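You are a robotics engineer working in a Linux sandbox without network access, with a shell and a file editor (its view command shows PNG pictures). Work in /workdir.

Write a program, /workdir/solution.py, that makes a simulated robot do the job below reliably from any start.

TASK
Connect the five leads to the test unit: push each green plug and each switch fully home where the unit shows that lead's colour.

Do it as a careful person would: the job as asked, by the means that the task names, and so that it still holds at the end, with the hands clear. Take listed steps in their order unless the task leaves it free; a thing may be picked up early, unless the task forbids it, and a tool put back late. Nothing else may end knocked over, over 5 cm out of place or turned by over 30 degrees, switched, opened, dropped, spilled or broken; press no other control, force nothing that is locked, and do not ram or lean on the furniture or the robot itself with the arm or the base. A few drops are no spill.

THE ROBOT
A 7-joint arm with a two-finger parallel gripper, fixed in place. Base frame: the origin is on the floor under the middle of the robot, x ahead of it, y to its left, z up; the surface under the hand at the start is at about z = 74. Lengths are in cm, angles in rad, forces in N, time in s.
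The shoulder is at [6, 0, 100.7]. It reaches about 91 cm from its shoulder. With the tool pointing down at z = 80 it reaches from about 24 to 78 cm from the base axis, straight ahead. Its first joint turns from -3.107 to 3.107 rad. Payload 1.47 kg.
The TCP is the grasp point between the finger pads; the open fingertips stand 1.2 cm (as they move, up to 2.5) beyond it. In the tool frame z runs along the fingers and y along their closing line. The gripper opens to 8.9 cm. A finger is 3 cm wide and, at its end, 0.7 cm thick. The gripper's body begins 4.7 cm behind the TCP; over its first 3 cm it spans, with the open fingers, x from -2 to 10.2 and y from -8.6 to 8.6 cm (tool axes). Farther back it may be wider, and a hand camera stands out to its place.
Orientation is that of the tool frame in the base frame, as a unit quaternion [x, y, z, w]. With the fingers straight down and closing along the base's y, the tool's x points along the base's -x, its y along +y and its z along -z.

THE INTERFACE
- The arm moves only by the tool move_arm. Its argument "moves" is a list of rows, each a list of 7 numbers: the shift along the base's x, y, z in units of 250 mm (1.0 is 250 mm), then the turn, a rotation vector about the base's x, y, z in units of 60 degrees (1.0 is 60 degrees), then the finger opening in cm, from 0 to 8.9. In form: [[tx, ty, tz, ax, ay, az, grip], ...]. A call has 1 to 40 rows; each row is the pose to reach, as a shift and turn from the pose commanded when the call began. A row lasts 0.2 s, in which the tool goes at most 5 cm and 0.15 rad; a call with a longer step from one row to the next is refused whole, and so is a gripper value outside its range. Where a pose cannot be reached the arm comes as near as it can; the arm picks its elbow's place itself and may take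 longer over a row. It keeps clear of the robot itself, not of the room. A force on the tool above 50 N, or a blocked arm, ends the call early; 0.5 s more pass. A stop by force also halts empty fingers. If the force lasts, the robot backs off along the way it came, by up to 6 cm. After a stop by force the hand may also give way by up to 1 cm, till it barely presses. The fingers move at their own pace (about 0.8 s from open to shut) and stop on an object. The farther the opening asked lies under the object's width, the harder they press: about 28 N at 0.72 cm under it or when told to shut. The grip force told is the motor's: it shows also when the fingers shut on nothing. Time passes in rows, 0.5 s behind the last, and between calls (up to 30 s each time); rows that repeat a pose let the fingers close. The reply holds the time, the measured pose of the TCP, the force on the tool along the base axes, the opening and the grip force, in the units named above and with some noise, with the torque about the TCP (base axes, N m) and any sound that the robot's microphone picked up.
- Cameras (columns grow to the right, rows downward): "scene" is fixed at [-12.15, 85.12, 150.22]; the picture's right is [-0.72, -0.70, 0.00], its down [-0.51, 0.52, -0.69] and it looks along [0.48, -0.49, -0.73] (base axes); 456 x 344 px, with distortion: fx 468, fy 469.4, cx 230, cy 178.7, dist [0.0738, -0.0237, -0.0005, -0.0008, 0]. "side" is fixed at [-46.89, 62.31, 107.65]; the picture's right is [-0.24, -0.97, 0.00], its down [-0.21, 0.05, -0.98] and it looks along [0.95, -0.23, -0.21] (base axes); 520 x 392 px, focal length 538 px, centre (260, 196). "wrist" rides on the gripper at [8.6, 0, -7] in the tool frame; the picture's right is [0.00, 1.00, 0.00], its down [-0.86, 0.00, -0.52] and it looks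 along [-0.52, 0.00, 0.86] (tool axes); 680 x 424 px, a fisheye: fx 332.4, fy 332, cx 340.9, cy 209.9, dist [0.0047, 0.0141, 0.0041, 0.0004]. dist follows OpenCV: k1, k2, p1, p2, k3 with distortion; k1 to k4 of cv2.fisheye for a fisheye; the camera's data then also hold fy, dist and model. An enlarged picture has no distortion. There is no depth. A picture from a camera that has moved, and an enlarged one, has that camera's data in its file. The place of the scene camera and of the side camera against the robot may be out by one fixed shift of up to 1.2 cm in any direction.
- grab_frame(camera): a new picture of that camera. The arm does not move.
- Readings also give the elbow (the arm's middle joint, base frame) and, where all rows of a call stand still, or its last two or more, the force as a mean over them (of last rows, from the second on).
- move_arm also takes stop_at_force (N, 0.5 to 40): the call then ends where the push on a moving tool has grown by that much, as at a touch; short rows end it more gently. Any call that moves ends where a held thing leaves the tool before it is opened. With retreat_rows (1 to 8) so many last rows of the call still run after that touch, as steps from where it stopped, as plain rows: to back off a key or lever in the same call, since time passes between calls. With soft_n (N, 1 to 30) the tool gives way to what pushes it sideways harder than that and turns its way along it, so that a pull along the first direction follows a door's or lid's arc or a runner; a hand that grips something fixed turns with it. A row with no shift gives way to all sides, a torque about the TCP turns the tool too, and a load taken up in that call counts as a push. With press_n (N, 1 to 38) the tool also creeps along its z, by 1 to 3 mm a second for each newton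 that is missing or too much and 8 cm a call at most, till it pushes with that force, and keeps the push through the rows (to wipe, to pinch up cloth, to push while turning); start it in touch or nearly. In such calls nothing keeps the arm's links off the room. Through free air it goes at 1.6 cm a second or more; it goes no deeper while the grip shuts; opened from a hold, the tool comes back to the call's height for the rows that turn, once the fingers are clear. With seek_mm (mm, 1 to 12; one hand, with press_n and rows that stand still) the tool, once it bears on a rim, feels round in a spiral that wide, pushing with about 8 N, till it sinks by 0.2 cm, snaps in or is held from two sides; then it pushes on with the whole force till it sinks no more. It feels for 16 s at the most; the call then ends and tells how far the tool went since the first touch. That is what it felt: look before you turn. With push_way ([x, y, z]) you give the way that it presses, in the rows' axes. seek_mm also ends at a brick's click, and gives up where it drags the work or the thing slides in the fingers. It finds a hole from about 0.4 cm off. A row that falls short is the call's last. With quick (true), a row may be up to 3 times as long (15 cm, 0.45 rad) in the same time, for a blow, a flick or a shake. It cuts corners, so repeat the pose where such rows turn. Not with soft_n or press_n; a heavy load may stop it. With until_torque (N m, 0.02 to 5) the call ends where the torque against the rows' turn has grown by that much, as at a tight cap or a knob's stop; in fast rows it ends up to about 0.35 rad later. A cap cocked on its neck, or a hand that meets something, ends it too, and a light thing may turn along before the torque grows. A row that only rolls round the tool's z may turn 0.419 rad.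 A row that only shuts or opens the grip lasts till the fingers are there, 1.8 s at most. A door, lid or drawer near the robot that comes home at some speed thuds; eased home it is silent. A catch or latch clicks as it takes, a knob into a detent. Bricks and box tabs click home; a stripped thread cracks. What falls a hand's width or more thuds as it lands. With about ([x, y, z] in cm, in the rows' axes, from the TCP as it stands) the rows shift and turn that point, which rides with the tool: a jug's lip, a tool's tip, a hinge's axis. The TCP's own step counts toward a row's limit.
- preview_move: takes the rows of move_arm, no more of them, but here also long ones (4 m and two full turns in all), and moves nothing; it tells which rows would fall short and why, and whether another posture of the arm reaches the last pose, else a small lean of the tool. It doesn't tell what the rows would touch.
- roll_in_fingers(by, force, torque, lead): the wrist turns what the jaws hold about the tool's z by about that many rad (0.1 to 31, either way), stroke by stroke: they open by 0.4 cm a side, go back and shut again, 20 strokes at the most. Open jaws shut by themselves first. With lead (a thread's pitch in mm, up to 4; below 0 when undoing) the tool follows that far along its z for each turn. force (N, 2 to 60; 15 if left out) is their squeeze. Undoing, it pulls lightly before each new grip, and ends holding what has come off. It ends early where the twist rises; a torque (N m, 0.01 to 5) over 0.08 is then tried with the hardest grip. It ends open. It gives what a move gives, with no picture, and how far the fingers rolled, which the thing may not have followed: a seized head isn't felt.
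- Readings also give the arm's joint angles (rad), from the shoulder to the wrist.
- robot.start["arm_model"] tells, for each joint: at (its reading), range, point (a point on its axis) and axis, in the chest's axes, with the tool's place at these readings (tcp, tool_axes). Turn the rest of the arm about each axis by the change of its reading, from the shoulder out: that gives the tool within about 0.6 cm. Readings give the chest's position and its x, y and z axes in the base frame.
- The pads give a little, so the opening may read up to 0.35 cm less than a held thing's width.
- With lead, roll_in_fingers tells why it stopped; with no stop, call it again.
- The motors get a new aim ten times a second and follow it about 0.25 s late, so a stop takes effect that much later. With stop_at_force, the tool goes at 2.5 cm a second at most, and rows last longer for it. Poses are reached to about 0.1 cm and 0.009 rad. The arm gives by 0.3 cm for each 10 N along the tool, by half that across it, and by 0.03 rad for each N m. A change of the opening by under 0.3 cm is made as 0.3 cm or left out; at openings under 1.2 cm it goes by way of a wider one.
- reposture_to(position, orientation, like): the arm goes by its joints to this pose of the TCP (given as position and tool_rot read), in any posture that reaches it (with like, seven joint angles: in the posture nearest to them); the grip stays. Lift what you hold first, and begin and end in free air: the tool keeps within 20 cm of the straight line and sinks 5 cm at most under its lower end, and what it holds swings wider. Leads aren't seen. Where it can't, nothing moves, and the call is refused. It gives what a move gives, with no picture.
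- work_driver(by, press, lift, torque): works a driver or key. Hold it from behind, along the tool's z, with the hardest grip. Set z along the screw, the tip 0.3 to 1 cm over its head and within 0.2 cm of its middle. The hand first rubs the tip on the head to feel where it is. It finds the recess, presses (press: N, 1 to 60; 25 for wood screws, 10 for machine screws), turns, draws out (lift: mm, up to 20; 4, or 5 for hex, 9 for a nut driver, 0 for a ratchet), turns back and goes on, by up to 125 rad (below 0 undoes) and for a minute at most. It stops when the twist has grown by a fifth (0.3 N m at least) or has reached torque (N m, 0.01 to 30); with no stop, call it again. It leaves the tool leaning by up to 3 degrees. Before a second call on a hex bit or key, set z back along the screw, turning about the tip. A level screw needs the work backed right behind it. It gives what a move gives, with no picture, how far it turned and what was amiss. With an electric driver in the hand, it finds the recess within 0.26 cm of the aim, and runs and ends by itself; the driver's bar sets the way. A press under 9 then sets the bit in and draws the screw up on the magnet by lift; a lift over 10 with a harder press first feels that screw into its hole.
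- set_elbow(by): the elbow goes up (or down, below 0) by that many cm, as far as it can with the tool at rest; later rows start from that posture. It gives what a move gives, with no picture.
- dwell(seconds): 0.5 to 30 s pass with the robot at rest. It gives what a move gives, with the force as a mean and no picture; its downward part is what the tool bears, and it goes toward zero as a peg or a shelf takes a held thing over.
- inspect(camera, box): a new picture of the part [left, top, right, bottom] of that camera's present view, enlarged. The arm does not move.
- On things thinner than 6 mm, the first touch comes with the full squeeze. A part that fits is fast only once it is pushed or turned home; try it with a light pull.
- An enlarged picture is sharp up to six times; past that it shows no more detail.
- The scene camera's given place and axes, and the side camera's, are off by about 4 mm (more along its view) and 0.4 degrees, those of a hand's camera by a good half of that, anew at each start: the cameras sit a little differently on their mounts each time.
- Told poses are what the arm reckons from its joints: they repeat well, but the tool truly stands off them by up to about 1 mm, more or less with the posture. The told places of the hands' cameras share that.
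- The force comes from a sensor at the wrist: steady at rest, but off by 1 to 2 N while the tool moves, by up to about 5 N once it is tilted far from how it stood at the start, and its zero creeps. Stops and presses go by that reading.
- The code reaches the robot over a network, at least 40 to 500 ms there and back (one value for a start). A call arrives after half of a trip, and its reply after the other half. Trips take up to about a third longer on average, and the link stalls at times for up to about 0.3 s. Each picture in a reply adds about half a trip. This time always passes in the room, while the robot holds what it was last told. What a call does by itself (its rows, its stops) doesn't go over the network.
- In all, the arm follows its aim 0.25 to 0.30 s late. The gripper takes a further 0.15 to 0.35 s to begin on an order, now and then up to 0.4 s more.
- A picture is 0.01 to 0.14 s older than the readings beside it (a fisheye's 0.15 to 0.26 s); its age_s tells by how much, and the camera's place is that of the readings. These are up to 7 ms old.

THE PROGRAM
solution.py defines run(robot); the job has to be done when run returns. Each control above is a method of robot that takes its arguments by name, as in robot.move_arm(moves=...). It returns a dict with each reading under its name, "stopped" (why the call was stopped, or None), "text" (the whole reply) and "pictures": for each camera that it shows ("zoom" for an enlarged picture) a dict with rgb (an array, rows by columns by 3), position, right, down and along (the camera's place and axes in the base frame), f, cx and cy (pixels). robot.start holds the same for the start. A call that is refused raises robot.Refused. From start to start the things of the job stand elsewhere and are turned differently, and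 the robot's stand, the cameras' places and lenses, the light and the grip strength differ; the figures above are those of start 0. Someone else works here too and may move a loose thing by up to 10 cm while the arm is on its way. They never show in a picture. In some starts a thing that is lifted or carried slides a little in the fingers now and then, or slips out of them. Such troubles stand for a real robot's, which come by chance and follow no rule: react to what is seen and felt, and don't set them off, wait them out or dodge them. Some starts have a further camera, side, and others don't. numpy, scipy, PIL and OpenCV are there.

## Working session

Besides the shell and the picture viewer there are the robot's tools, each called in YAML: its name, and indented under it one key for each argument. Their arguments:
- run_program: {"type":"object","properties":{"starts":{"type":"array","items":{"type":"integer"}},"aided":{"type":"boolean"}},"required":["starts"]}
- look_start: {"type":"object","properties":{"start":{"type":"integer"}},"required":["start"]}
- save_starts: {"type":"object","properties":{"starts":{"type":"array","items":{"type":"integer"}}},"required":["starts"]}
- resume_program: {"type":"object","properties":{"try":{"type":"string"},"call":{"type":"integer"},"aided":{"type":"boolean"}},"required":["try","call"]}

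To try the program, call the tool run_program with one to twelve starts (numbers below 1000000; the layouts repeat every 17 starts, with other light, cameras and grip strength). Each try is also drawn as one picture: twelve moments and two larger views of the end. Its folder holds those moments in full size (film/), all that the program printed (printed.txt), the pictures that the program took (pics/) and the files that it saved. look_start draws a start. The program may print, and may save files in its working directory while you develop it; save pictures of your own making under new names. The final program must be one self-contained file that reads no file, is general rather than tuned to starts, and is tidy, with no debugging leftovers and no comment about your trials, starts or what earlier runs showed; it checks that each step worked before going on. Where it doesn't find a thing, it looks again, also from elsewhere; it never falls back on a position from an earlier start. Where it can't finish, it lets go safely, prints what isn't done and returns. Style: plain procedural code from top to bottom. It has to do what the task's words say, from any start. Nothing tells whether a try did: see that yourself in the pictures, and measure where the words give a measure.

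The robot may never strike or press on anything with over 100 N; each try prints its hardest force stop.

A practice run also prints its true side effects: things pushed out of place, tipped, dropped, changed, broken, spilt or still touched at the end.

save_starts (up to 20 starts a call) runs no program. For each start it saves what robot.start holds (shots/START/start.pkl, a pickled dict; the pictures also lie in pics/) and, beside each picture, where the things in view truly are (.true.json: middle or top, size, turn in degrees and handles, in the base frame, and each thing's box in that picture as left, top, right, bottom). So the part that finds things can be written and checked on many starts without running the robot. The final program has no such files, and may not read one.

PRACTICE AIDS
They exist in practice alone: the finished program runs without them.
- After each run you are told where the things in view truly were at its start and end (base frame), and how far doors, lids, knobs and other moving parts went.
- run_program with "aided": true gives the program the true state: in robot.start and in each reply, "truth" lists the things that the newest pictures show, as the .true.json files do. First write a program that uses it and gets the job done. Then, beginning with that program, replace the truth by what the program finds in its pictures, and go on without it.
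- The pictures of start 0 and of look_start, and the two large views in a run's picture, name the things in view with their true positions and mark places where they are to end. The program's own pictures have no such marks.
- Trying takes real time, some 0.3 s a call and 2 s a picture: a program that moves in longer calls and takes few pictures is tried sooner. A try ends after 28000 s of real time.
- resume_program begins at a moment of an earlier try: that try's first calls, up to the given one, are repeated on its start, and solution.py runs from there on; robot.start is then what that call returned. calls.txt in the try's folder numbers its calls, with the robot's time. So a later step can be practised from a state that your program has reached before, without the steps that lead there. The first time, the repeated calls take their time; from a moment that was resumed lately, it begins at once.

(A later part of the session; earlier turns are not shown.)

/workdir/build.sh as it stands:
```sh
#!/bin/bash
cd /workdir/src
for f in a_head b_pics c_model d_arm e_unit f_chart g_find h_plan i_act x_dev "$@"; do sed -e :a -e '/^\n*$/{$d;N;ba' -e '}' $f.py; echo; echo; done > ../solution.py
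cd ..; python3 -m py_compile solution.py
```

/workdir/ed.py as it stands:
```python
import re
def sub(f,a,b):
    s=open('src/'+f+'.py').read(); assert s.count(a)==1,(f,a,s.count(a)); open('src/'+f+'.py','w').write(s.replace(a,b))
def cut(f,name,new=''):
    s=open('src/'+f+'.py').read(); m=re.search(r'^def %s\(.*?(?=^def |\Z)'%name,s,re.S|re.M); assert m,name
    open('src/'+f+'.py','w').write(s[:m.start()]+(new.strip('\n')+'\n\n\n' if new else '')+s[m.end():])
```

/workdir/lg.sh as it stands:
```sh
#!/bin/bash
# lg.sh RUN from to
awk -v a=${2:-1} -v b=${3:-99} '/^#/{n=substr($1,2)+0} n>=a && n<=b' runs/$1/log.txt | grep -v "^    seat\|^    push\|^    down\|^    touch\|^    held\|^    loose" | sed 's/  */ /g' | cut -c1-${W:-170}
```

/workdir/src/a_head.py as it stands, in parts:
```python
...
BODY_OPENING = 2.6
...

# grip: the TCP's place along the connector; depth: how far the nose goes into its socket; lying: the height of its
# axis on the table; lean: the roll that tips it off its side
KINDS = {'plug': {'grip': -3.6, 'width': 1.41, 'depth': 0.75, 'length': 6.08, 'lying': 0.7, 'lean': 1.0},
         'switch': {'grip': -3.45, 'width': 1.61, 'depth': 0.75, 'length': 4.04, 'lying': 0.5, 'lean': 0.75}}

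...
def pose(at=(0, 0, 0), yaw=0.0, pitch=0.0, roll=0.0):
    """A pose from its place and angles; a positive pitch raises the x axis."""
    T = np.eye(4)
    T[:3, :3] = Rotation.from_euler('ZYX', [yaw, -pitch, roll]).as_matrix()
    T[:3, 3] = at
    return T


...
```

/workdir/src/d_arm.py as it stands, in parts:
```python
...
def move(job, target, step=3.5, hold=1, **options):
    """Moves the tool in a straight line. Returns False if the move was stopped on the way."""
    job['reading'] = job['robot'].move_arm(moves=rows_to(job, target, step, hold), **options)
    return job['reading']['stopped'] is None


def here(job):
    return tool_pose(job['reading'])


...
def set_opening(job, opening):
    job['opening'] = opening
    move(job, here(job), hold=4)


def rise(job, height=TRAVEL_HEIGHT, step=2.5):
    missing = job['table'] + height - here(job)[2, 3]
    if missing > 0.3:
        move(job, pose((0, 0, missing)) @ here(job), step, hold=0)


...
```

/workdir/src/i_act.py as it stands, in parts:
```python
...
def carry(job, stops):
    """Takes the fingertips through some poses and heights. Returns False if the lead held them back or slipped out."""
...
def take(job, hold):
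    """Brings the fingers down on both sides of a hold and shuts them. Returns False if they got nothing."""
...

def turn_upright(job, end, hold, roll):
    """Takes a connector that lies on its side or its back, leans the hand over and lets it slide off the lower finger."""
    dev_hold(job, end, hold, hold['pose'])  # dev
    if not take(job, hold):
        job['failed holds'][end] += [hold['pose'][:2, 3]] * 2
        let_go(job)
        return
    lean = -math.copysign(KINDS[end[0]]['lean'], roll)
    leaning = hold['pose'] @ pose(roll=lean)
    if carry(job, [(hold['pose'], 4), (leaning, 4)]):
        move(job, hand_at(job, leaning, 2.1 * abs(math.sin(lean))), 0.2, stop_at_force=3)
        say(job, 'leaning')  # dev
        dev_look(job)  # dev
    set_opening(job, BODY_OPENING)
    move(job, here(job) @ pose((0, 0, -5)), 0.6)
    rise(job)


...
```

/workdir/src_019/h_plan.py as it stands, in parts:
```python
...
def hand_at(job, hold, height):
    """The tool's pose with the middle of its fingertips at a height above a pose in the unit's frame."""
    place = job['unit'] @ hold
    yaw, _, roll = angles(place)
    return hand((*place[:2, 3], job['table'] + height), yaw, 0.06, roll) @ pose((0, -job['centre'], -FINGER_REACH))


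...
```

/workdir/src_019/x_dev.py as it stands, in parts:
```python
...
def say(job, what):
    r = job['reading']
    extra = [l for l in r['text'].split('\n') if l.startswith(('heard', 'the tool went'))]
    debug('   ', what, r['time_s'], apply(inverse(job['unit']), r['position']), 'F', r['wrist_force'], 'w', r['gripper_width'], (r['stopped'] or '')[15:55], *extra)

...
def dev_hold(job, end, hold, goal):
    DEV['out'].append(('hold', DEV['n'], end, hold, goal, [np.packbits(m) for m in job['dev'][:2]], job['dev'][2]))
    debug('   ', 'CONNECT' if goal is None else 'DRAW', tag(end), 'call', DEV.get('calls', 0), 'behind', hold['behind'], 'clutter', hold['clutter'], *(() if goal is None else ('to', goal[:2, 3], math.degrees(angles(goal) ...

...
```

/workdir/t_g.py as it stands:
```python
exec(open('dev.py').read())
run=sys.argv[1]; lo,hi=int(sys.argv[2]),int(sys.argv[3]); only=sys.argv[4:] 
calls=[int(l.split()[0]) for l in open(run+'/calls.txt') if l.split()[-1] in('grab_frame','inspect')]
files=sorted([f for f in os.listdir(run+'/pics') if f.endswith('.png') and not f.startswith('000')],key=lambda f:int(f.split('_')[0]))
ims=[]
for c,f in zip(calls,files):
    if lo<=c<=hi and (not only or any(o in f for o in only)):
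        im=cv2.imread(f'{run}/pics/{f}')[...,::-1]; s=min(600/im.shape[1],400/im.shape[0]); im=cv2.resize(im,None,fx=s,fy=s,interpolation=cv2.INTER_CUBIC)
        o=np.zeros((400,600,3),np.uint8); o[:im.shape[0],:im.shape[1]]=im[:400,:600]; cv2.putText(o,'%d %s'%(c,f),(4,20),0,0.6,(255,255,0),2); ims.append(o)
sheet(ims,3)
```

```bash
cd /workdir && for s in 2 5; do ./lg.sh 022_start$s 2 9 | grep -v "DRAW\|straigh\|grip"; done; python3 t_g.py runs/022_start2 50 180 zoom scene; python3 -c "
import cv2; im=cv2.imread('tmp/a.png'); cv2.imwrite('tmp/a.png',cv2.resize(im,None,fx=.7,fy=.7,interpolation=cv2.INTER_AREA))"
```

```text
#2 call 47 t 124 in: | lost: []
 Op score 0.96 share 1.0 [-15. 3.32 -3.29] [17.43 -0.11 0.01]
 leaning 155.5 [-15.71 5.38 -0.97] F [-0.2, -0.8, -0.8] w 1.4 
 Op score 0.95 share 0.99 [-15.01 1.8 -3.27] [18.72 -0.34 -0.04]
 leaning 189.8 [-15.82 3.85 -0.86] F [-0.5, -0.8, -0.6] w 1.4 
 Op score 1.0 share 0.99 [-14.79 1.26 -3.28] [16.11 -0.29 -0.01]
 leaning 220.2 [-14.31 -0.8 -0.97] F [0.0, 0.7, 0.5] w 1.4 
 Op score 0.99 share 0.99 [-14.67 1.32 -3.29] [20.75 -0.1 0.07]
 leaning 252.7 [-14.05 -0.68 -0.96] F [0.2, 0.7, 0.7] w 1.4 
 Op score 1.0 share 0.99 [-14.72 1.44 -3.26] [23.15 -0.19 0.05]
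#3 call 130 t 271 in: | lost: []
 Os score 0.99 share 0.99 [-21.06 -22.91 -3.39] [-55.46 -1.19 -0.13]
 leaning 302.7 [-19.26 -21.52 -0.6 ] F [0.4, 0.1, 0.5] w 1.6 11: the force on the tool changed by as 
 Os score 1.0 share 0.96 [-21.43 -23.44 -3.39] [-55.87 -1.1 -0.75]
 leaning 337.1 [-19.57 -22.15 -0.59] F [0.3, 0.2, 0.5] w 1.6 11: the force on the tool changed by as 
 Os score 0.99 share 0.97 [-21.76 -23.91 -3.34] [-56.64 0.21 -3.27]
#4 call 178 t 356 in: | lost: []
#2 call 47 t 125 in: | lost: []
 Op score 1.0 share 0.99 [-11.93 3.36 -3.3 ] [17.51 0.05 0.01]
 leaning 156.4 [-12.67 5.41 -0.86] F [1.0, 1.3, 1.1] w 1.4 
 Op score 1.0 share 0.99 [-11.52 2.8 -3.33] [16.52 -0.01 0. ]
 leaning 188.2 [-12.2 4.87 -0.91] F [0.7, 1.5, 1.0] w 1.4 
 Op score 1.0 share 1.0 [-11.3 1.97 -3.28] [16.07 -0.04 -0.02]
 leaning 219.9 [-10.77 -0.07 -0.48] F [-2.8, -0.9, 0.0] w 1.4 11: the force on the tool changed by as 
 Op score 0.99 share 1.0 [-11.13 2.15 -3.3 ] [19.15 -0.04 0.06]
 leaning 251.2 [-10.49 0.14 -0.27] F [-2.6, -1.0, 0.2] w 1.4 11: the force on the tool changed by as 
 Op score 1.0 share 0.98 [-11.57 2.76 -3.32] [21.06 0.03 -0.15]
#3 call 132 t 268 in: | lost: []
 Os score 1.0 share 0.98 [-21.47 -22.79 -3.21] [-68.14 1.73 -0. ]
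 leaning 300.0 [-19.33 -21.95 -0.65] F [-0.9, 0.8, 0.1] w 1.6 12: the force on the tool changed by as 
 Os score 1.0 share 0.99 [-22.09 -23.34 -3.21] [-69.45 1.38 -0.25]
 leaning 329.7 [-19.94 -22.48 -0.69] F [-1.8, 0.7, 0.4] w 1.6 12: the force on the tool changed by as 
 Os score 1.0 share 1.0 [-22.55 -23.81 -3.2 ] [-71.47 0.89 -0.44]
#4 call 178 t 347 in: | lost: []
```

View /workdir/tmp/a.png

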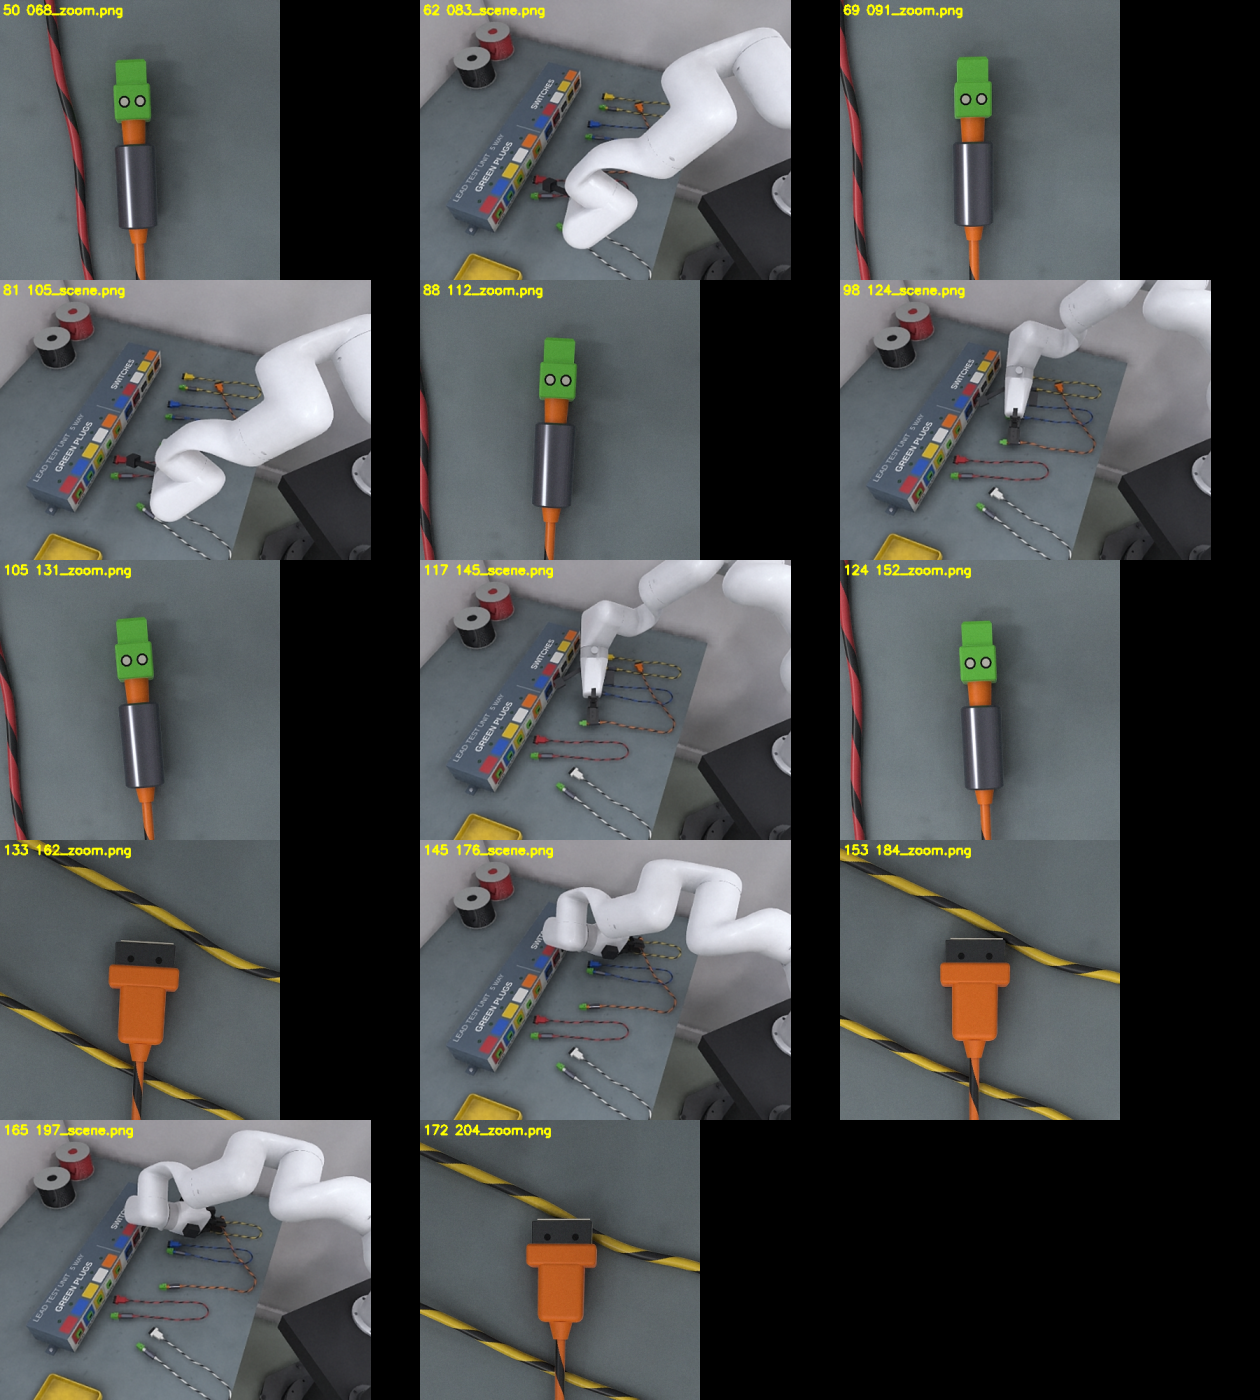

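```bash
cd /workdir && python3 - <<'E'
from ed import *
sub('a_head',", 'lean': 1.0}","}"); sub('a_head',", 'lean': 0.75}","}")
sub('a_head',"""; lying: the height of its
# axis on the table; lean: the roll that tips it off its side""","; lying: its axis's height on the table")
cut('i_act','turn_upright','''
def turn_upright(job, end, hold, roll):
    """Takes a connector that lies on its side, leans the hand over and lets it slide off the lower finger."""
    dev_hold(job, end, hold, hold['pose'])  # dev
    job['snags'][end] += 1
    leaning = hold['pose'] @ pose(roll=-math.copysign(0.65, roll))
    if take(job, hold) and carry(job, [(hold['pose'], 4), (leaning, 4)]):
        move(job, hand_at(job, leaning, 1.3), 0.2, stop_at_force=3)
        say(job, 'leaning')  # dev
    set_opening(job, BODY_OPENING)
    move(job, here(job) @ pose((0, 0, -5)), 0.6)
    rise(job)
''')
E
./build.sh
```

```text
(no output)
```

run_program:
  starts: [63,64,65,66,67,68,69,72,73,74,76,77]

```text
start 63: the program ran to its end; ended at 1466 s after 619 calls; force stops 0; side effects: none; picture: runs/023_start63/film.png
truly, at the start (base frame, cm): white test lead middle [29.5, 33.2, 74.3]; white lead plug middle [29.2, 45.6, 74.7], turned -12.0 degrees; white lead switch middle [34.3, 45.9, 74.5], turned -11.0 degrees; red test lead middle [30.9, 28.6, 74.4]; red lead plug middle [36.6, 39.9, 74.7], turned -38.0 degrees; red lead switch middle [41.0, 37.4, 74.5], turned -40.0 degrees; orange test lead middle [41.9, 25.2, 74.3]; orange lead plug middle [49.1, 35.4, 74.7], turned -47.0 degrees; orange lead switch middle [53.3, 32.5, 74.5], turned -47.0 degrees; blue test lead middle [51.4, 17.0, 74.3]; blue lead plug middle [55.8, 28.7, 74.7], turned -33.0 degrees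; blue lead switch middle [60.6, 26.9, 74.5], turned -33.0 degrees; yellow test lead middle [57.7, 10.1, 74.3]; yellow lead plug middle [63.1, 21.3, 74.7], turned -37.0 degrees; yellow lead switch middle [67.7, 19.1, 74.5], turned -37.0 degrees
truly, at the end (base frame, cm): white test lead middle [47.1, 28.0, 75.6]; white lead plug middle [46.9, 43.4, 78.0], turned -45.0 degrees; white lead switch middle [63.2, 28.6, 78.0], turned -46.0 degrees; red test lead middle [41.6, 36.5, 76.1]; red lead plug middle [36.3, 54.0, 78.0], turned -45.0 degrees; red lead switch middle [59.7, 32.1, 78.0], turned -45.0 degrees; orange test lead middle [53.0, 23.3, 76.0]; orange lead plug middle [50.4, 39.8, 78.0], turned -45.0 degrees; orange lead switch middle [70.3, 21.5, 78.0], turned -45.0 degrees; blue test lead middle [40.0, 35.0, 75.9]; blue lead plug middle [39.8, 50.4, 78.0], turned -45.0 degrees; blue lead switch middle [56.2, 35.6, 78.0], turned -45.0 degrees; yellow test lead middle [48.7, 29.4, 76.4]; yellow lead plug middle [43.4, 46.9, 78.0], turned -44.0 degrees; yellow lead switch middle [66.8, 25.0, 78.0], turned -45.0 degrees; yellow tray middle [24.0, 62.9, 75.2], turned -45.0 degrees
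All five leads are connected.

start 64: the program ran to its end; ended at 1252 s after 634 calls; force stops 0; side effects: none; picture: runs/023_start64/film.png
truly, at the start (base frame, cm): white test lead middle [30.4, 8.1, 74.3]; white lead plug middle [40.1, 15.8, 74.7], turned -63.0 degrees; white lead switch middle [43.3, 11.9, 74.5], turned -64.0 degrees; red test lead middle [28.9, 4.6, 74.5]; red lead plug middle [43.1, 5.7, 74.7], turned -90.0 degrees; red lead switch middle [39.7, 0.4, 74.5], turned -86.0 degrees; orange test lead middle [36.8, -7.2, 74.3]; orange lead plug middle [48.8, -3.8, 74.7], turned -86.0 degrees; orange lead switch middle [50.2, -8.7, 74.5], turned -86.0 degrees; blue test lead middle [34.1, -15.5, 74.3]; blue lead plug middle [46.4, -13.4, 74.7], turned -93.0 degrees; blue lead switch middle [47.3, -18.4, 74.5], turned -93.0 degrees; yellow test lead middle [31.5, -25.0, 74.3]; yellow lead plug middle [43.6, -22.3, 74.7], turned -90.0 degrees; yellow lead switch middle [44.7, -27.3, 74.5], turned -90.0 degrees; yellow tray middle [51.5, 32.5, 75.2], turned -90.0 degrees
truly, at the end (base frame, cm): white test lead middle [43.0, -8.6, 76.1]; white lead plug middle [53.8, 2.5, 78.0], turned -90.0 degrees; white lead switch middle [54.9, -19.5, 78.1], turned -90.0 degrees; red test lead middle [45.3, 1.3, 75.9]; red lead plug middle [53.8, 17.5, 78.0], turned -89.0 degrees; red lead switch middle [54.9, -14.5, 78.0], turned -90.0 degrees; orange test lead middle [44.0, -16.1, 75.9]; orange lead plug middle [53.8, -2.5, 78.0], turned -90.0 degrees; orange lead switch middle [54.9, -29.5, 78.0], turned -90.0 degrees; blue test lead middle [43.1, 1.5, 75.7]; blue lead plug middle [53.8, 12.5, 78.0], turned -90.0 degrees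; blue lead switch middle [54.9, -9.5, 78.0], turned -91.0 degrees; yellow test lead middle [45.3, -8.6, 76.1]; yellow lead plug middle [53.8, 7.5, 78.0], turned -90.0 degrees; yellow lead switch middle [54.8, -24.5, 78.0], turned -91.0 degrees; yellow tray middle [51.5, 32.5, 75.2], turned -90.0 degrees
All five leads are connected.

start 65: the program ran to its end; ended at 1273 s after 629 calls; force stops 0; side effects: none; picture: runs/023_start65/film.png
truly, at the start (base frame, cm): white test lead middle [10.3, 46.7, 74.3]; white lead plug middle [14.2, 58.5, 74.7], turned -30.0 degrees; white lead switch middle [19.1, 56.9, 74.5], turned -30.0 degrees; red test lead middle [19.4, 50.1, 74.3]; red lead plug middle [25.1, 61.5, 74.7], turned -45.0 degrees; red lead switch middle [29.3, 58.7, 74.5], turned -45.0 degrees; orange test lead middle [25.0, 35.9, 74.3]; orange lead plug middle [29.8, 47.4, 74.7], turned -35.0 degrees; orange lead switch middle [34.5, 45.4, 74.5], turned -35.0 degrees; blue test lead middle [33.0, 29.2, 74.3]; blue lead plug middle [38.3, 40.5, 74.7], turned -37.0 degrees; blue lead switch middle [42.9, 38.3, 74.5], turned -37.0 degrees; yellow test lead middle [37.1, 24.4, 74.3]; yellow lead plug middle [45.0, 34.1, 74.7], turned -51.0 degrees; yellow lead switch middle [48.9, 30.8, 74.5], turned -53.0 degrees
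truly, at the end (base frame, cm): white test lead middle [32.9, 42.1, 75.9]; white lead plug middle [32.8, 57.5, 78.0], turned -45.0 degrees; white lead switch middle [49.1, 42.7, 78.0], turned -45.0 degrees; red test lead middle [27.7, 50.5, 76.0]; red lead plug middle [22.2, 68.1, 78.0], turned -44.0 degrees; red lead switch middle [45.5, 46.3, 78.0], turned -45.0 degrees; orange test lead middle [38.9, 37.3, 76.0]; orange lead plug middle [36.3, 54.0, 78.0], turned -44.0 degrees; orange lead switch middle [56.2, 35.6, 78.0], turned -45.0 degrees; blue test lead middle [25.9, 49.1, 75.8]; blue lead plug middle [25.7, 64.6, 78.0], turned -45.0 degrees; blue lead switch middle [42.0, 49.8, 78.0], turned -46.0 degrees; yellow test lead middle [34.6, 43.6, 76.1]; yellow lead plug middle [29.3, 61.0, 78.0], turned -44.0 degrees; yellow lead switch middle [52.6, 39.2, 78.0], turned -45.0 degrees; yellow tray middle [9.9, 77.1, 75.2], turned -45.0 degrees
All five leads are connected.

start 66: the program ran to its end; ended at 1278 s after 643 calls; force stops 0; side effects: none; picture: runs/023_start66/film.png
truly, at the start (base frame, cm): white test lead middle [22.6, 48.0, 74.3]; white lead plug middle [21.9, 60.4, 74.7], turned -9.0 degrees; white lead switch middle [27.0, 60.7, 74.5], turned -9.0 degrees; red test lead middle [29.6, 43.6, 74.3]; red lead plug middle [33.9, 55.5, 74.7], turned -32.0 degrees; red lead switch middle [38.3, 53.5, 74.5], turned -30.0 degrees; orange test lead middle [30.7, 37.1, 74.3]; orange lead plug middle [38.0, 47.1, 74.7], turned -45.0 degrees; orange lead switch middle [42.1, 44.3, 74.5], turned -48.0 degrees; blue test lead middle [39.0, 31.0, 74.3]; blue lead plug middle [45.8, 42.2, 74.7], turned -41.0 degrees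; blue lead switch middle [49.5, 38.6, 74.5], turned -41.0 degrees; yellow test lead middle [45.4, 26.3, 74.3]; yellow lead plug middle [56.1, 32.6, 74.7], turned -69.0 degrees; yellow lead switch middle [58.9, 28.4, 74.5], turned -70.0 degrees
truly, at the end (base frame, cm): white test lead middle [39.9, 42.1, 76.0]; white lead plug middle [39.9, 57.5, 78.0], turned -45.0 degrees; white lead switch middle [56.1, 42.7, 78.0], turned -46.0 degrees; red test lead middle [34.6, 50.6, 75.8]; red lead plug middle [29.3, 68.1, 78.0], turned -44.0 degrees; red lead switch middle [52.6, 46.3, 78.0], turned -46.0 degrees; orange test lead middle [45.9, 37.4, 76.0]; orange lead plug middle [43.4, 54.0, 78.0], turned -44.0 degrees; orange lead switch middle [63.2, 35.6, 78.0], turned -46.0 degrees; blue test lead middle [33.2, 48.8, 76.2]; blue lead plug middle [32.8, 64.6, 78.0], turned -44.0 degrees; blue lead switch middle [49.1, 49.8, 78.0], turned -45.0 degrees; yellow test lead middle [42.2, 44.0, 75.9]; yellow lead plug middle [36.3, 61.0, 78.0], turned -45.0 degrees; yellow lead switch middle [59.7, 39.2, 78.0], turned -45.0 degrees; yellow tray middle [17.0, 77.1, 75.2], turned -45.0 degrees
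All five leads are connected.

start 67: the program ran to its end; ended at 1572 s after 721 calls; force stops 0; side effects: none; picture: runs/023_start67/film.png
truly, at the start (base frame, cm): white test lead middle [33.2, 43.3, 74.3]; white lead plug middle [34.0, 55.8, 74.7], turned -15.0 degrees; white lead switch middle [39.1, 55.5, 74.5], turned -15.0 degrees; red test lead middle [34.6, 41.7, 74.4]; red lead plug middle [43.1, 50.8, 74.7], turned -55.0 degrees; red lead switch middle [46.8, 47.3, 74.5], turned -55.0 degrees; orange test lead middle [35.6, 29.9, 74.3]; orange lead plug middle [43.3, 39.7, 74.7], turned -50.0 degrees; orange lead switch middle [47.3, 36.6, 74.5], turned -50.0 degrees; blue test lead middle [44.8, 21.7, 74.4]; blue lead plug middle [51.9, 31.8, 74.7], turned -49.0 degrees; blue lead switch middle [56.2, 29.0, 74.5], turned -48.0 degrees; yellow test lead middle [52.5, 22.1, 74.3]; yellow lead plug middle [63.5, 28.0, 74.7], turned -74.0 degrees; yellow lead switch middle [65.9, 23.5, 74.5], turned -74.0 degrees
truly, at the end (base frame, cm): white test lead middle [47.2, 35.0, 75.6]; white lead plug middle [46.9, 50.4, 78.0], turned -44.0 degrees; white lead switch middle [63.2, 35.6, 78.0], turned -45.0 degrees; red test lead middle [41.7, 43.5, 76.1]; red lead plug middle [36.3, 61.0, 78.0], turned -44.0 degrees; red lead switch middle [59.7, 39.2, 78.0], turned -45.0 degrees; orange test lead middle [53.0, 30.3, 76.0]; orange lead plug middle [50.5, 46.9, 78.0], turned -45.0 degrees; orange lead switch middle [70.3, 28.6, 78.0], turned -45.0 degrees; blue test lead middle [40.0, 42.0, 75.9]; blue lead plug middle [39.9, 57.5, 78.0], turned -44.0 degrees; blue lead switch middle [56.2, 42.7, 78.0], turned -45.0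 degrees; yellow test lead middle [48.7, 36.5, 76.4]; yellow lead plug middle [43.4, 54.0, 78.0], turned -44.0 degrees; yellow lead switch middle [66.8, 32.1, 78.0], turned -45.0 degrees; yellow tray middle [24.0, 70.0, 75.2], turned -45.0 degrees
All five leads are connected.

start 68: the program ran to its end; ended at 1606 s after 711 calls; force stops 0; side effects: none; picture: runs/023_start68/film.png
truly, at the start (base frame, cm): white test lead middle [18.6, 58.1, 74.3]; white lead plug middle [26.5, 67.7, 74.7], turned -51.0 degrees; white lead switch middle [30.4, 64.5, 74.5], turned -51.0 degrees; red test lead middle [22.3, 44.9, 74.3]; red lead plug middle [30.1, 54.7, 74.7], turned -51.0 degrees; red lead switch middle [34.1, 51.5, 74.5], turned -51.0 degrees; orange test lead middle [38.2, 38.0, 74.3]; orange lead plug middle [42.2, 49.8, 74.7], turned -31.0 degrees; orange lead switch middle [47.0, 48.1, 74.5], turned -31.0 degrees; blue test lead middle [36.4, 30.9, 74.3]; blue lead plug middle [44.3, 40.5, 74.7], turned -48.0 degrees; blue lead switch middle [48.1, 37.5, 74.5], turned -51.0 degrees; yellow test lead middle [45.1, 23.9, 74.3]; yellow lead plug middle [55.2, 31.2, 74.7], turned -66.0 degrees; yellow lead switch middle [58.2, 27.1, 74.5], turned -66.0 degrees
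truly, at the end (base frame, cm): white test lead middle [39.9, 42.2, 75.7]; white lead plug middle [39.8, 57.5, 77.9], turned -45.0 degrees; white lead switch middle [56.1, 42.7, 78.0], turned -46.0 degrees; red test lead middle [34.5, 50.6, 76.2]; red lead plug middle [29.3, 68.1, 78.0], turned -44.0 degrees; red lead switch middle [52.6, 46.3, 78.0], turned -46.0 degrees; orange test lead middle [46.0, 37.3, 75.8]; orange lead plug middle [43.4, 53.9, 78.0], turned -44.0 degrees; orange lead switch middle [63.2, 35.6, 78.0], turned -45.0 degrees; blue test lead middle [33.0, 49.0, 76.0]; blue lead plug middle [32.8, 64.6, 78.0], turned -45.0 degrees; blue lead switch middle [49.1, 49.8, 78.0], turned -45.0 degrees; yellow test lead middle [41.6, 43.5, 76.6]; yellow lead plug middle [36.3, 61.0, 78.0], turned -44.0 degrees; yellow lead switch middle [59.7, 39.2, 78.0], turned -45.0 degrees; yellow tray middle [17.0, 77.1, 75.2], turned -45.0 degrees
All five leads are connected.

start 69: the program ran to its end; ended at 1375 s after 680 calls; force stops 0; side effects: none; picture: runs/023_start69/film.png
truly, at the start (base frame, cm): white test lead middle [36.4, 8.0, 74.3]; white lead plug middle [46.5, 15.3, 74.7], turned -66.0 degrees; white lead switch middle [49.5, 11.2, 74.5], turned -66.0 degrees; red test lead middle [38.4, -4.0, 74.5]; red lead plug middle [47.1, 4.7, 74.7], turned -60.0 degrees; red lead switch middle [51.1, 1.2, 74.5], turned -60.0 degrees; orange test lead middle [37.4, -4.8, 74.3]; orange lead plug middle [49.9, -4.0, 74.7], turned -98.0 degrees; orange lead switch middle [50.1, -9.3, 74.5], turned -95.0 degrees; blue test lead middle [41.1, -16.3, 74.3]; blue lead plug middle [53.2, -13.2, 74.7], turned -88.0 degrees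; blue lead switch middle [54.4, -18.1, 74.5], turned -88.0 degrees; yellow test lead middle [42.8, -25.1, 74.3]; yellow lead plug middle [55.0, -22.2, 74.7], turned -89.0 degrees; yellow lead switch middle [56.2, -27.2, 74.5], turned -89.0 degrees
truly, at the end (base frame, cm): white test lead middle [47.9, -8.5, 76.0]; white lead plug middle [58.8, 2.5, 78.0], turned -90.0 degrees; white lead switch middle [59.8, -19.5, 78.0], turned -90.0 degrees; red test lead middle [50.4, 1.4, 76.0]; red lead plug middle [58.8, 17.5, 78.0], turned -89.0 degrees; red lead switch middle [59.9, -14.5, 78.0], turned -90.0 degrees; orange test lead middle [48.9, -16.1, 76.0]; orange lead plug middle [58.8, -2.5, 78.0], turned -90.0 degrees; orange lead switch middle [59.9, -29.5, 78.0], turned -90.0 degrees; blue test lead middle [48.0, 1.5, 75.7]; blue lead plug middle [58.8, 12.5, 77.9], turned -90.0 degrees; blue lead switch middle [59.9, -9.5, 78.0], turned -90.0 degrees; yellow test lead middle [50.3, -8.6, 76.2]; yellow lead plug middle [58.8, 7.5, 78.0], turned -89.0 degrees; yellow lead switch middle [59.9, -24.5, 78.0], turned -90.0 degrees; yellow tray middle [56.5, 32.5, 75.2], turned -90.0 degrees
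All five leads are connected.

start 72: the program ran to its end; ended at 1207 s after 631 calls; force stops 0; side effects: none; picture: runs/023_start72/film.png
truly, at the start (base frame, cm): white test lead middle [31.1, 36.9, 74.4]; white lead plug middle [30.1, 49.3, 74.7], turned -7.0 degrees; white lead switch middle [35.2, 49.7, 74.5], turned -7.0 degrees; red test lead middle [28.2, 31.9, 74.3]; red lead plug middle [37.9, 39.7, 74.7], turned -63.0 degrees; red lead switch middle [41.1, 35.7, 74.5], turned -63.0 degrees; orange test lead middle [42.9, 26.2, 74.3]; orange lead plug middle [48.7, 37.2, 74.7], turned -40.0 degrees; orange lead switch middle [53.2, 34.8, 74.5], turned -40.0 degrees; blue test lead middle [44.8, 15.8, 74.3]; blue lead plug middle [51.6, 26.2, 74.7], turned -45.0 degrees; blue lead switch middle [55.9, 23.4, 74.5], turned -45.0 degrees; yellow test lead middle [51.1, 8.4, 74.3]; yellow lead plug middle [59.2, 17.9, 74.7], turned -53.0 degrees; yellow lead switch middle [63.1, 14.5, 74.5], turned -53.0 degrees
truly, at the end (base frame, cm): white test lead middle [47.0, 28.0, 75.7]; white lead plug middle [46.9, 43.4, 78.0], turned -45.0 degrees; white lead switch middle [63.2, 28.6, 78.0], turned -45.0 degrees; red test lead middle [41.7, 36.5, 76.1]; red lead plug middle [36.3, 53.9, 78.0], turned -44.0 degrees; red lead switch middle [59.7, 32.1, 78.0], turned -45.0 degrees; orange test lead middle [53.1, 23.2, 75.8]; orange lead plug middle [50.5, 39.8, 78.0], turned -45.0 degrees; orange lead switch middle [70.3, 21.5, 78.0], turned -45.0 degrees; blue test lead middle [40.0, 35.0, 75.9]; blue lead plug middle [39.8, 50.4, 78.0], turned -45.0 degrees; blue lead switch middle [56.1, 35.6, 78.0], turned -46.0 degrees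; yellow test lead middle [48.6, 29.4, 76.5]; yellow lead plug middle [43.4, 46.9, 78.0], turned -45.0 degrees; yellow lead switch middle [66.8, 25.0, 78.0], turned -45.0 degrees; yellow tray middle [24.0, 62.9, 75.2], turned -45.0 degrees
All five leads are connected.

start 73: the program ran to its end; ended at 1291 s after 621 calls; force stops 0; side effects: none; picture: runs/023_start73/film.png
truly, at the start (base frame, cm): white test lead middle [19.2, 51.1, 74.3]; white lead plug middle [29.0, 58.7, 74.7], turned -64.0 degrees; white lead switch middle [32.2, 54.7, 74.5], turned -64.0 degrees; red test lead middle [31.8, 42.8, 74.3]; red lead plug middle [38.1, 53.5, 74.7], turned -42.0 degrees; red lead switch middle [42.5, 51.0, 74.5], turned -42.0 degrees; orange test lead middle [39.2, 37.6, 74.3]; orange lead plug middle [46.7, 47.6, 74.7], turned -49.0 degrees; orange lead switch middle [50.8, 44.5, 74.5], turned -49.0 degrees; blue test lead middle [47.1, 28.3, 74.3]; blue lead plug middle [52.9, 39.3, 74.7], turned -40.0 degrees; blue lead switch middle [57.5, 36.9, 74.5], turned -40.0 degrees; yellow test lead middle [49.3, 14.3, 74.3]; yellow lead plug middle [53.7, 26.0, 74.7], turned -33.0 degrees; yellow lead switch middle [58.5, 24.2, 74.5], turned -33.0 degrees
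truly, at the end (base frame, cm): white test lead middle [43.5, 38.5, 76.0]; white lead plug middle [43.4, 54.0, 78.0], turned -45.0 degrees; white lead switch middle [59.7, 39.2, 78.0], turned -45.0 degrees; red test lead middle [38.1, 47.1, 75.9]; red lead plug middle [32.8, 64.6, 78.0], turned -45.0 degrees; red lead switch middle [56.2, 42.7, 78.0], turned -45.0 degrees; orange test lead middle [49.5, 33.8, 75.9]; orange lead plug middle [46.9, 50.4, 78.0], turned -45.0 degrees; orange lead switch middle [66.8, 32.1, 78.0], turned -45.0 degrees; blue test lead middle [36.5, 45.6, 75.7]; blue lead plug middle [36.3, 61.0, 78.0], turned -45.0 degrees; blue lead switch middle [52.6, 46.3, 78.0], turned -46.0 degrees; yellow test lead middle [45.2, 40.1, 76.1]; yellow lead plug middle [39.9, 57.5, 78.0], turned -44.0 degrees; yellow lead switch middle [63.2, 35.6, 78.0], turned -45.0 degrees; yellow tray middle [20.5, 73.5, 75.2], turned -45.0 degrees
All five leads are connected.

start 74: the program ran to its end; ended at 1737 s after 740 calls; force stops 0; side effects: none; picture: runs/023_start74/film.png
truly, at the start (base frame, cm): white test lead middle [31.7, 23.2, 74.3]; white lead plug middle [44.1, 24.2, 74.7], turned -97.0 degrees; white lead switch middle [44.5, 19.1, 74.5], turned -97.0 degrees; red test lead middle [37.2, 14.1, 74.3]; red lead plug middle [49.5, 12.4, 74.7], turned -110.0 degrees; red lead switch middle [48.8, 7.3, 74.5], turned -110.0 degrees; orange test lead middle [33.5, 1.9, 74.3]; orange lead plug middle [45.9, 2.5, 74.7], turned -99.0 degrees; orange lead switch middle [46.2, -2.6, 74.5], turned -99.0 degrees; blue test lead middle [34.4, -14.5, 74.3]; blue lead plug middle [45.3, -8.4, 74.7], turned -73.0 degrees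; blue lead switch middle [47.8, -12.9, 74.5], turned -73.0 degrees; yellow test lead middle [34.7, -24.5, 74.3]; yellow lead plug middle [46.9, -21.6, 74.7], turned -89.0 degrees; yellow lead switch middle [48.0, -26.6, 74.5], turned -89.0 degrees; yellow tray middle [51.5, 37.5, 75.2], turned -90.0 degrees
truly, at the end (base frame, cm): white test lead middle [43.0, -3.5, 76.0]; white lead plug middle [53.8, 7.5, 78.0], turned -89.0 degrees; white lead switch middle [54.9, -14.5, 78.0], turned -90.0 degrees; red test lead middle [45.3, 6.4, 76.0]; red lead plug middle [53.8, 22.5, 78.0], turned -90.0 degrees; red lead switch middle [54.9, -9.5, 78.0], turned -90.0 degrees; orange test lead middle [44.1, -11.4, 75.9]; orange lead plug middle [53.8, 2.5, 78.0], turned -90.0 degrees; orange lead switch middle [54.9, -24.5, 78.0], turned -90.0 degrees; blue test lead middle [43.1, 6.5, 75.7]; blue lead plug middle [53.8, 17.5, 78.0], turned -90.0 degrees; blue lead switch middle [54.9, -4.5, 78.0], turned -90.0 degrees; yellow test lead middle [45.3, -3.6, 76.2]; yellow lead plug middle [53.8, 12.5, 78.0], turned -89.0 degrees; yellow lead switch middle [54.9, -19.5, 78.0], turned -90.0 degrees; yellow tray middle [51.5, 37.5, 75.2], turned -90.0 degrees
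All five leads are connected.

start 76: the program ran to its end; ended at 1354 s after 664 calls; force stops 0; side effects: none; picture: runs/023_start76/film.png
truly, at the start (base frame, cm): white test lead middle [33.8, 26.5, 74.3]; white lead plug middle [46.3, 26.6, 74.7], turned -102.0 degrees; white lead switch middle [46.3, 21.5, 74.5], turned -102.0 degrees; red test lead middle [32.6, 12.8, 74.3]; red lead plug middle [44.4, 16.7, 74.7], turned -84.0 degrees; red lead switch middle [46.0, 11.8, 74.5], turned -84.0 degrees; orange test lead middle [37.0, 5.3, 74.3]; orange lead plug middle [49.2, 7.9, 74.7], turned -90.0 degrees; orange lead switch middle [50.3, 2.9, 74.5], turned -90.0 degrees; blue test lead middle [33.6, -4.6, 74.4]; blue lead plug middle [45.7, -1.6, 74.7], turned -92.0 degrees; blue lead switch middle [47.0, -7.2, 74.9], turned -90.0 degrees; yellow test lead middle [35.9, -9.6, 74.3]; yellow lead plug middle [48.0, -12.3, 74.7], turned -112.0 degrees; yellow lead switch middle [47.0, -17.4, 74.5], turned -115.0 degrees
truly, at the end (base frame, cm): white test lead middle [43.0, 1.5, 76.0]; white lead plug middle [53.8, 12.5, 78.0], turned -89.0 degrees; white lead switch middle [54.9, -9.5, 78.0], turned -90.0 degrees; red test lead middle [45.3, 11.3, 76.0]; red lead plug middle [53.8, 27.5, 78.0], turned -89.0 degrees; red lead switch middle [54.9, -4.5, 78.0], turned -90.0 degrees; orange test lead middle [43.9, -6.1, 75.9]; orange lead plug middle [53.8, 7.5, 78.0], turned -90.0 degrees; orange lead switch middle [54.9, -19.5, 78.0], turned -90.0 degrees; blue test lead middle [43.0, 11.4, 75.7]; blue lead plug middle [53.8, 22.5, 78.0], turned -89.0 degrees; blue lead switch middle [54.9, 0.5, 78.0], turned -90.0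 degrees; yellow test lead middle [45.3, 1.4, 76.2]; yellow lead plug middle [53.8, 17.5, 78.0], turned -89.0 degrees; yellow lead switch middle [54.9, -14.5, 78.0], turned -90.0 degrees; yellow tray middle [51.5, 42.5, 75.2], turned -90.0 degrees
All five leads are connected.

start 77: the program ran to its end; ended at 1205 s after 613 calls; force stops 0; side effects: none; picture: runs/023_start77/film.png
truly, at the start (base frame, cm): white test lead middle [10.1, 60.8, 74.3]; white lead plug middle [21.4, 66.3, 74.7], turned -76.0 degrees; white lead switch middle [23.6, 61.6, 74.5], turned -76.0 degrees; red test lead middle [26.3, 40.0, 74.3]; red lead plug middle [28.9, 52.2, 74.7], turned -24.0 degrees; red lead switch middle [33.9, 51.2, 74.5], turned -24.0 degrees; orange test lead middle [33.6, 30.7, 74.4]; orange lead plug middle [35.3, 43.1, 74.7], turned -20.0 degrees; orange lead switch middle [40.4, 42.4, 74.5], turned -21.0 degrees; blue test lead middle [35.1, 27.5, 74.3]; blue lead plug middle [42.0, 37.9, 74.7], turned -43.0 degrees; blue lead switch middle [46.2, 35.1, 74.5], turned -43.0 degrees; yellow test lead middle [40.3, 18.8, 74.3]; yellow lead plug middle [46.3, 29.7, 74.7], turned -41.0 degrees; yellow lead switch middle [50.8, 27.2, 74.5], turned -41.0 degrees
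truly, at the end (base frame, cm): white test lead middle [36.5, 38.5, 76.0]; white lead plug middle [36.3, 54.0, 78.0], turned -44.0 degrees; white lead switch middle [52.6, 39.2, 78.0], turned -45.0 degrees; red test lead middle [31.1, 47.2, 75.7]; red lead plug middle [25.7, 64.5, 78.0], turned -44.0 degrees; red lead switch middle [49.1, 42.7, 77.9], turned -45.0 degrees; orange test lead middle [42.4, 33.8, 75.9]; orange lead plug middle [39.9, 50.4, 78.0], turned -44.0 degrees; orange lead switch middle [59.7, 32.1, 78.0], turned -45.0 degrees; blue test lead middle [29.4, 45.7, 75.6]; blue lead plug middle [29.2, 61.0, 78.0], turned -45.0 degrees; blue lead switch middle [45.5, 46.3, 78.0], turned -45.0 degrees; yellow test lead middle [38.2, 40.1, 76.1]; yellow lead plug middle [32.8, 57.5, 78.0], turned -44.0 degrees; yellow lead switch middle [56.2, 35.6, 78.0], turned -45.0 degrees; yellow tray middle [13.4, 73.5, 75.2], turned -45.0 degrees
All five leads are connected.
```

```bash
cd /workdir && cp -r src src_023 && ./sm.sh 023; cat runs/023_*/log.txt | grep -c straighten
```

```text
023 63 [17] dBp dOp dOs dRs dRs dBs Wp Ws Rp Rs Bp Bs Yp Ys Op Os
023 64 [16] dOp dWs dBp dOs Rp Rs dWs Bp Bs Yp Ys Op Os Wp Ws
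023 65 [17] dOp dBp dOs dWs dWp Rp Rs dWs Bp Bs Yp Ys Op Os Wp Ws
023 66 [18] dWs dOp dBp Rp dRs Rs dWs dOs Bp Bs dYp Yp Ys Op Os Wp Ws
023 67 [23] dRs dOs dBp dOp dBs dRp 7:lost(BpOp) dRs 9:lost(Bp) 10:lost(Bp) dOs Wp 12:lost(BpOp) Ws Rp Rs Bp 17:lost(Op) Bs Yp Ys Op Os
023 68 [21] dBp dYp dBs Op Os dRs dRs dBs dRs Wp 11:lost(Bp) Ws Rp 14:(Rs s1.0 p-16 r22) Rs dRs Rs Bp Bs Yp Ys
023 69 [19] dBp dOp dWs dWp Rp 6:lost(Bp) dRs Rs dWs Bp Bs dOs Yp Ys Op Os Wp Ws
023 72 [17] dBp dYp dBs Op 5:lost(Bp) Os dRs dRs Wp Ws Rp 12:(Rs s0.96 p5 r20) Rs Bp Bs Yp Ys
023 73 [17] dOp dWs dBp dWp dOs dWs Rp Rs Bp Bs Yp Ys Op Os Wp Ws
023 74 [21] dOp 2:lost(Op) dWs 4:lost(Op) dOs dBp dWs dOs Rp Rs dOp Bp 13:lost(Op) Bs Yp Ys Op Os Wp Ws
023 76 [17] dOp dWs dBp dWp dWs dOs Rp Rs Bp Bs Yp Ys Op Os Wp Ws
023 77 [16] dOp dOs dWs dBp dWs Rp Rs Bp Bs Yp Ys Op Os Wp Ws
188
```

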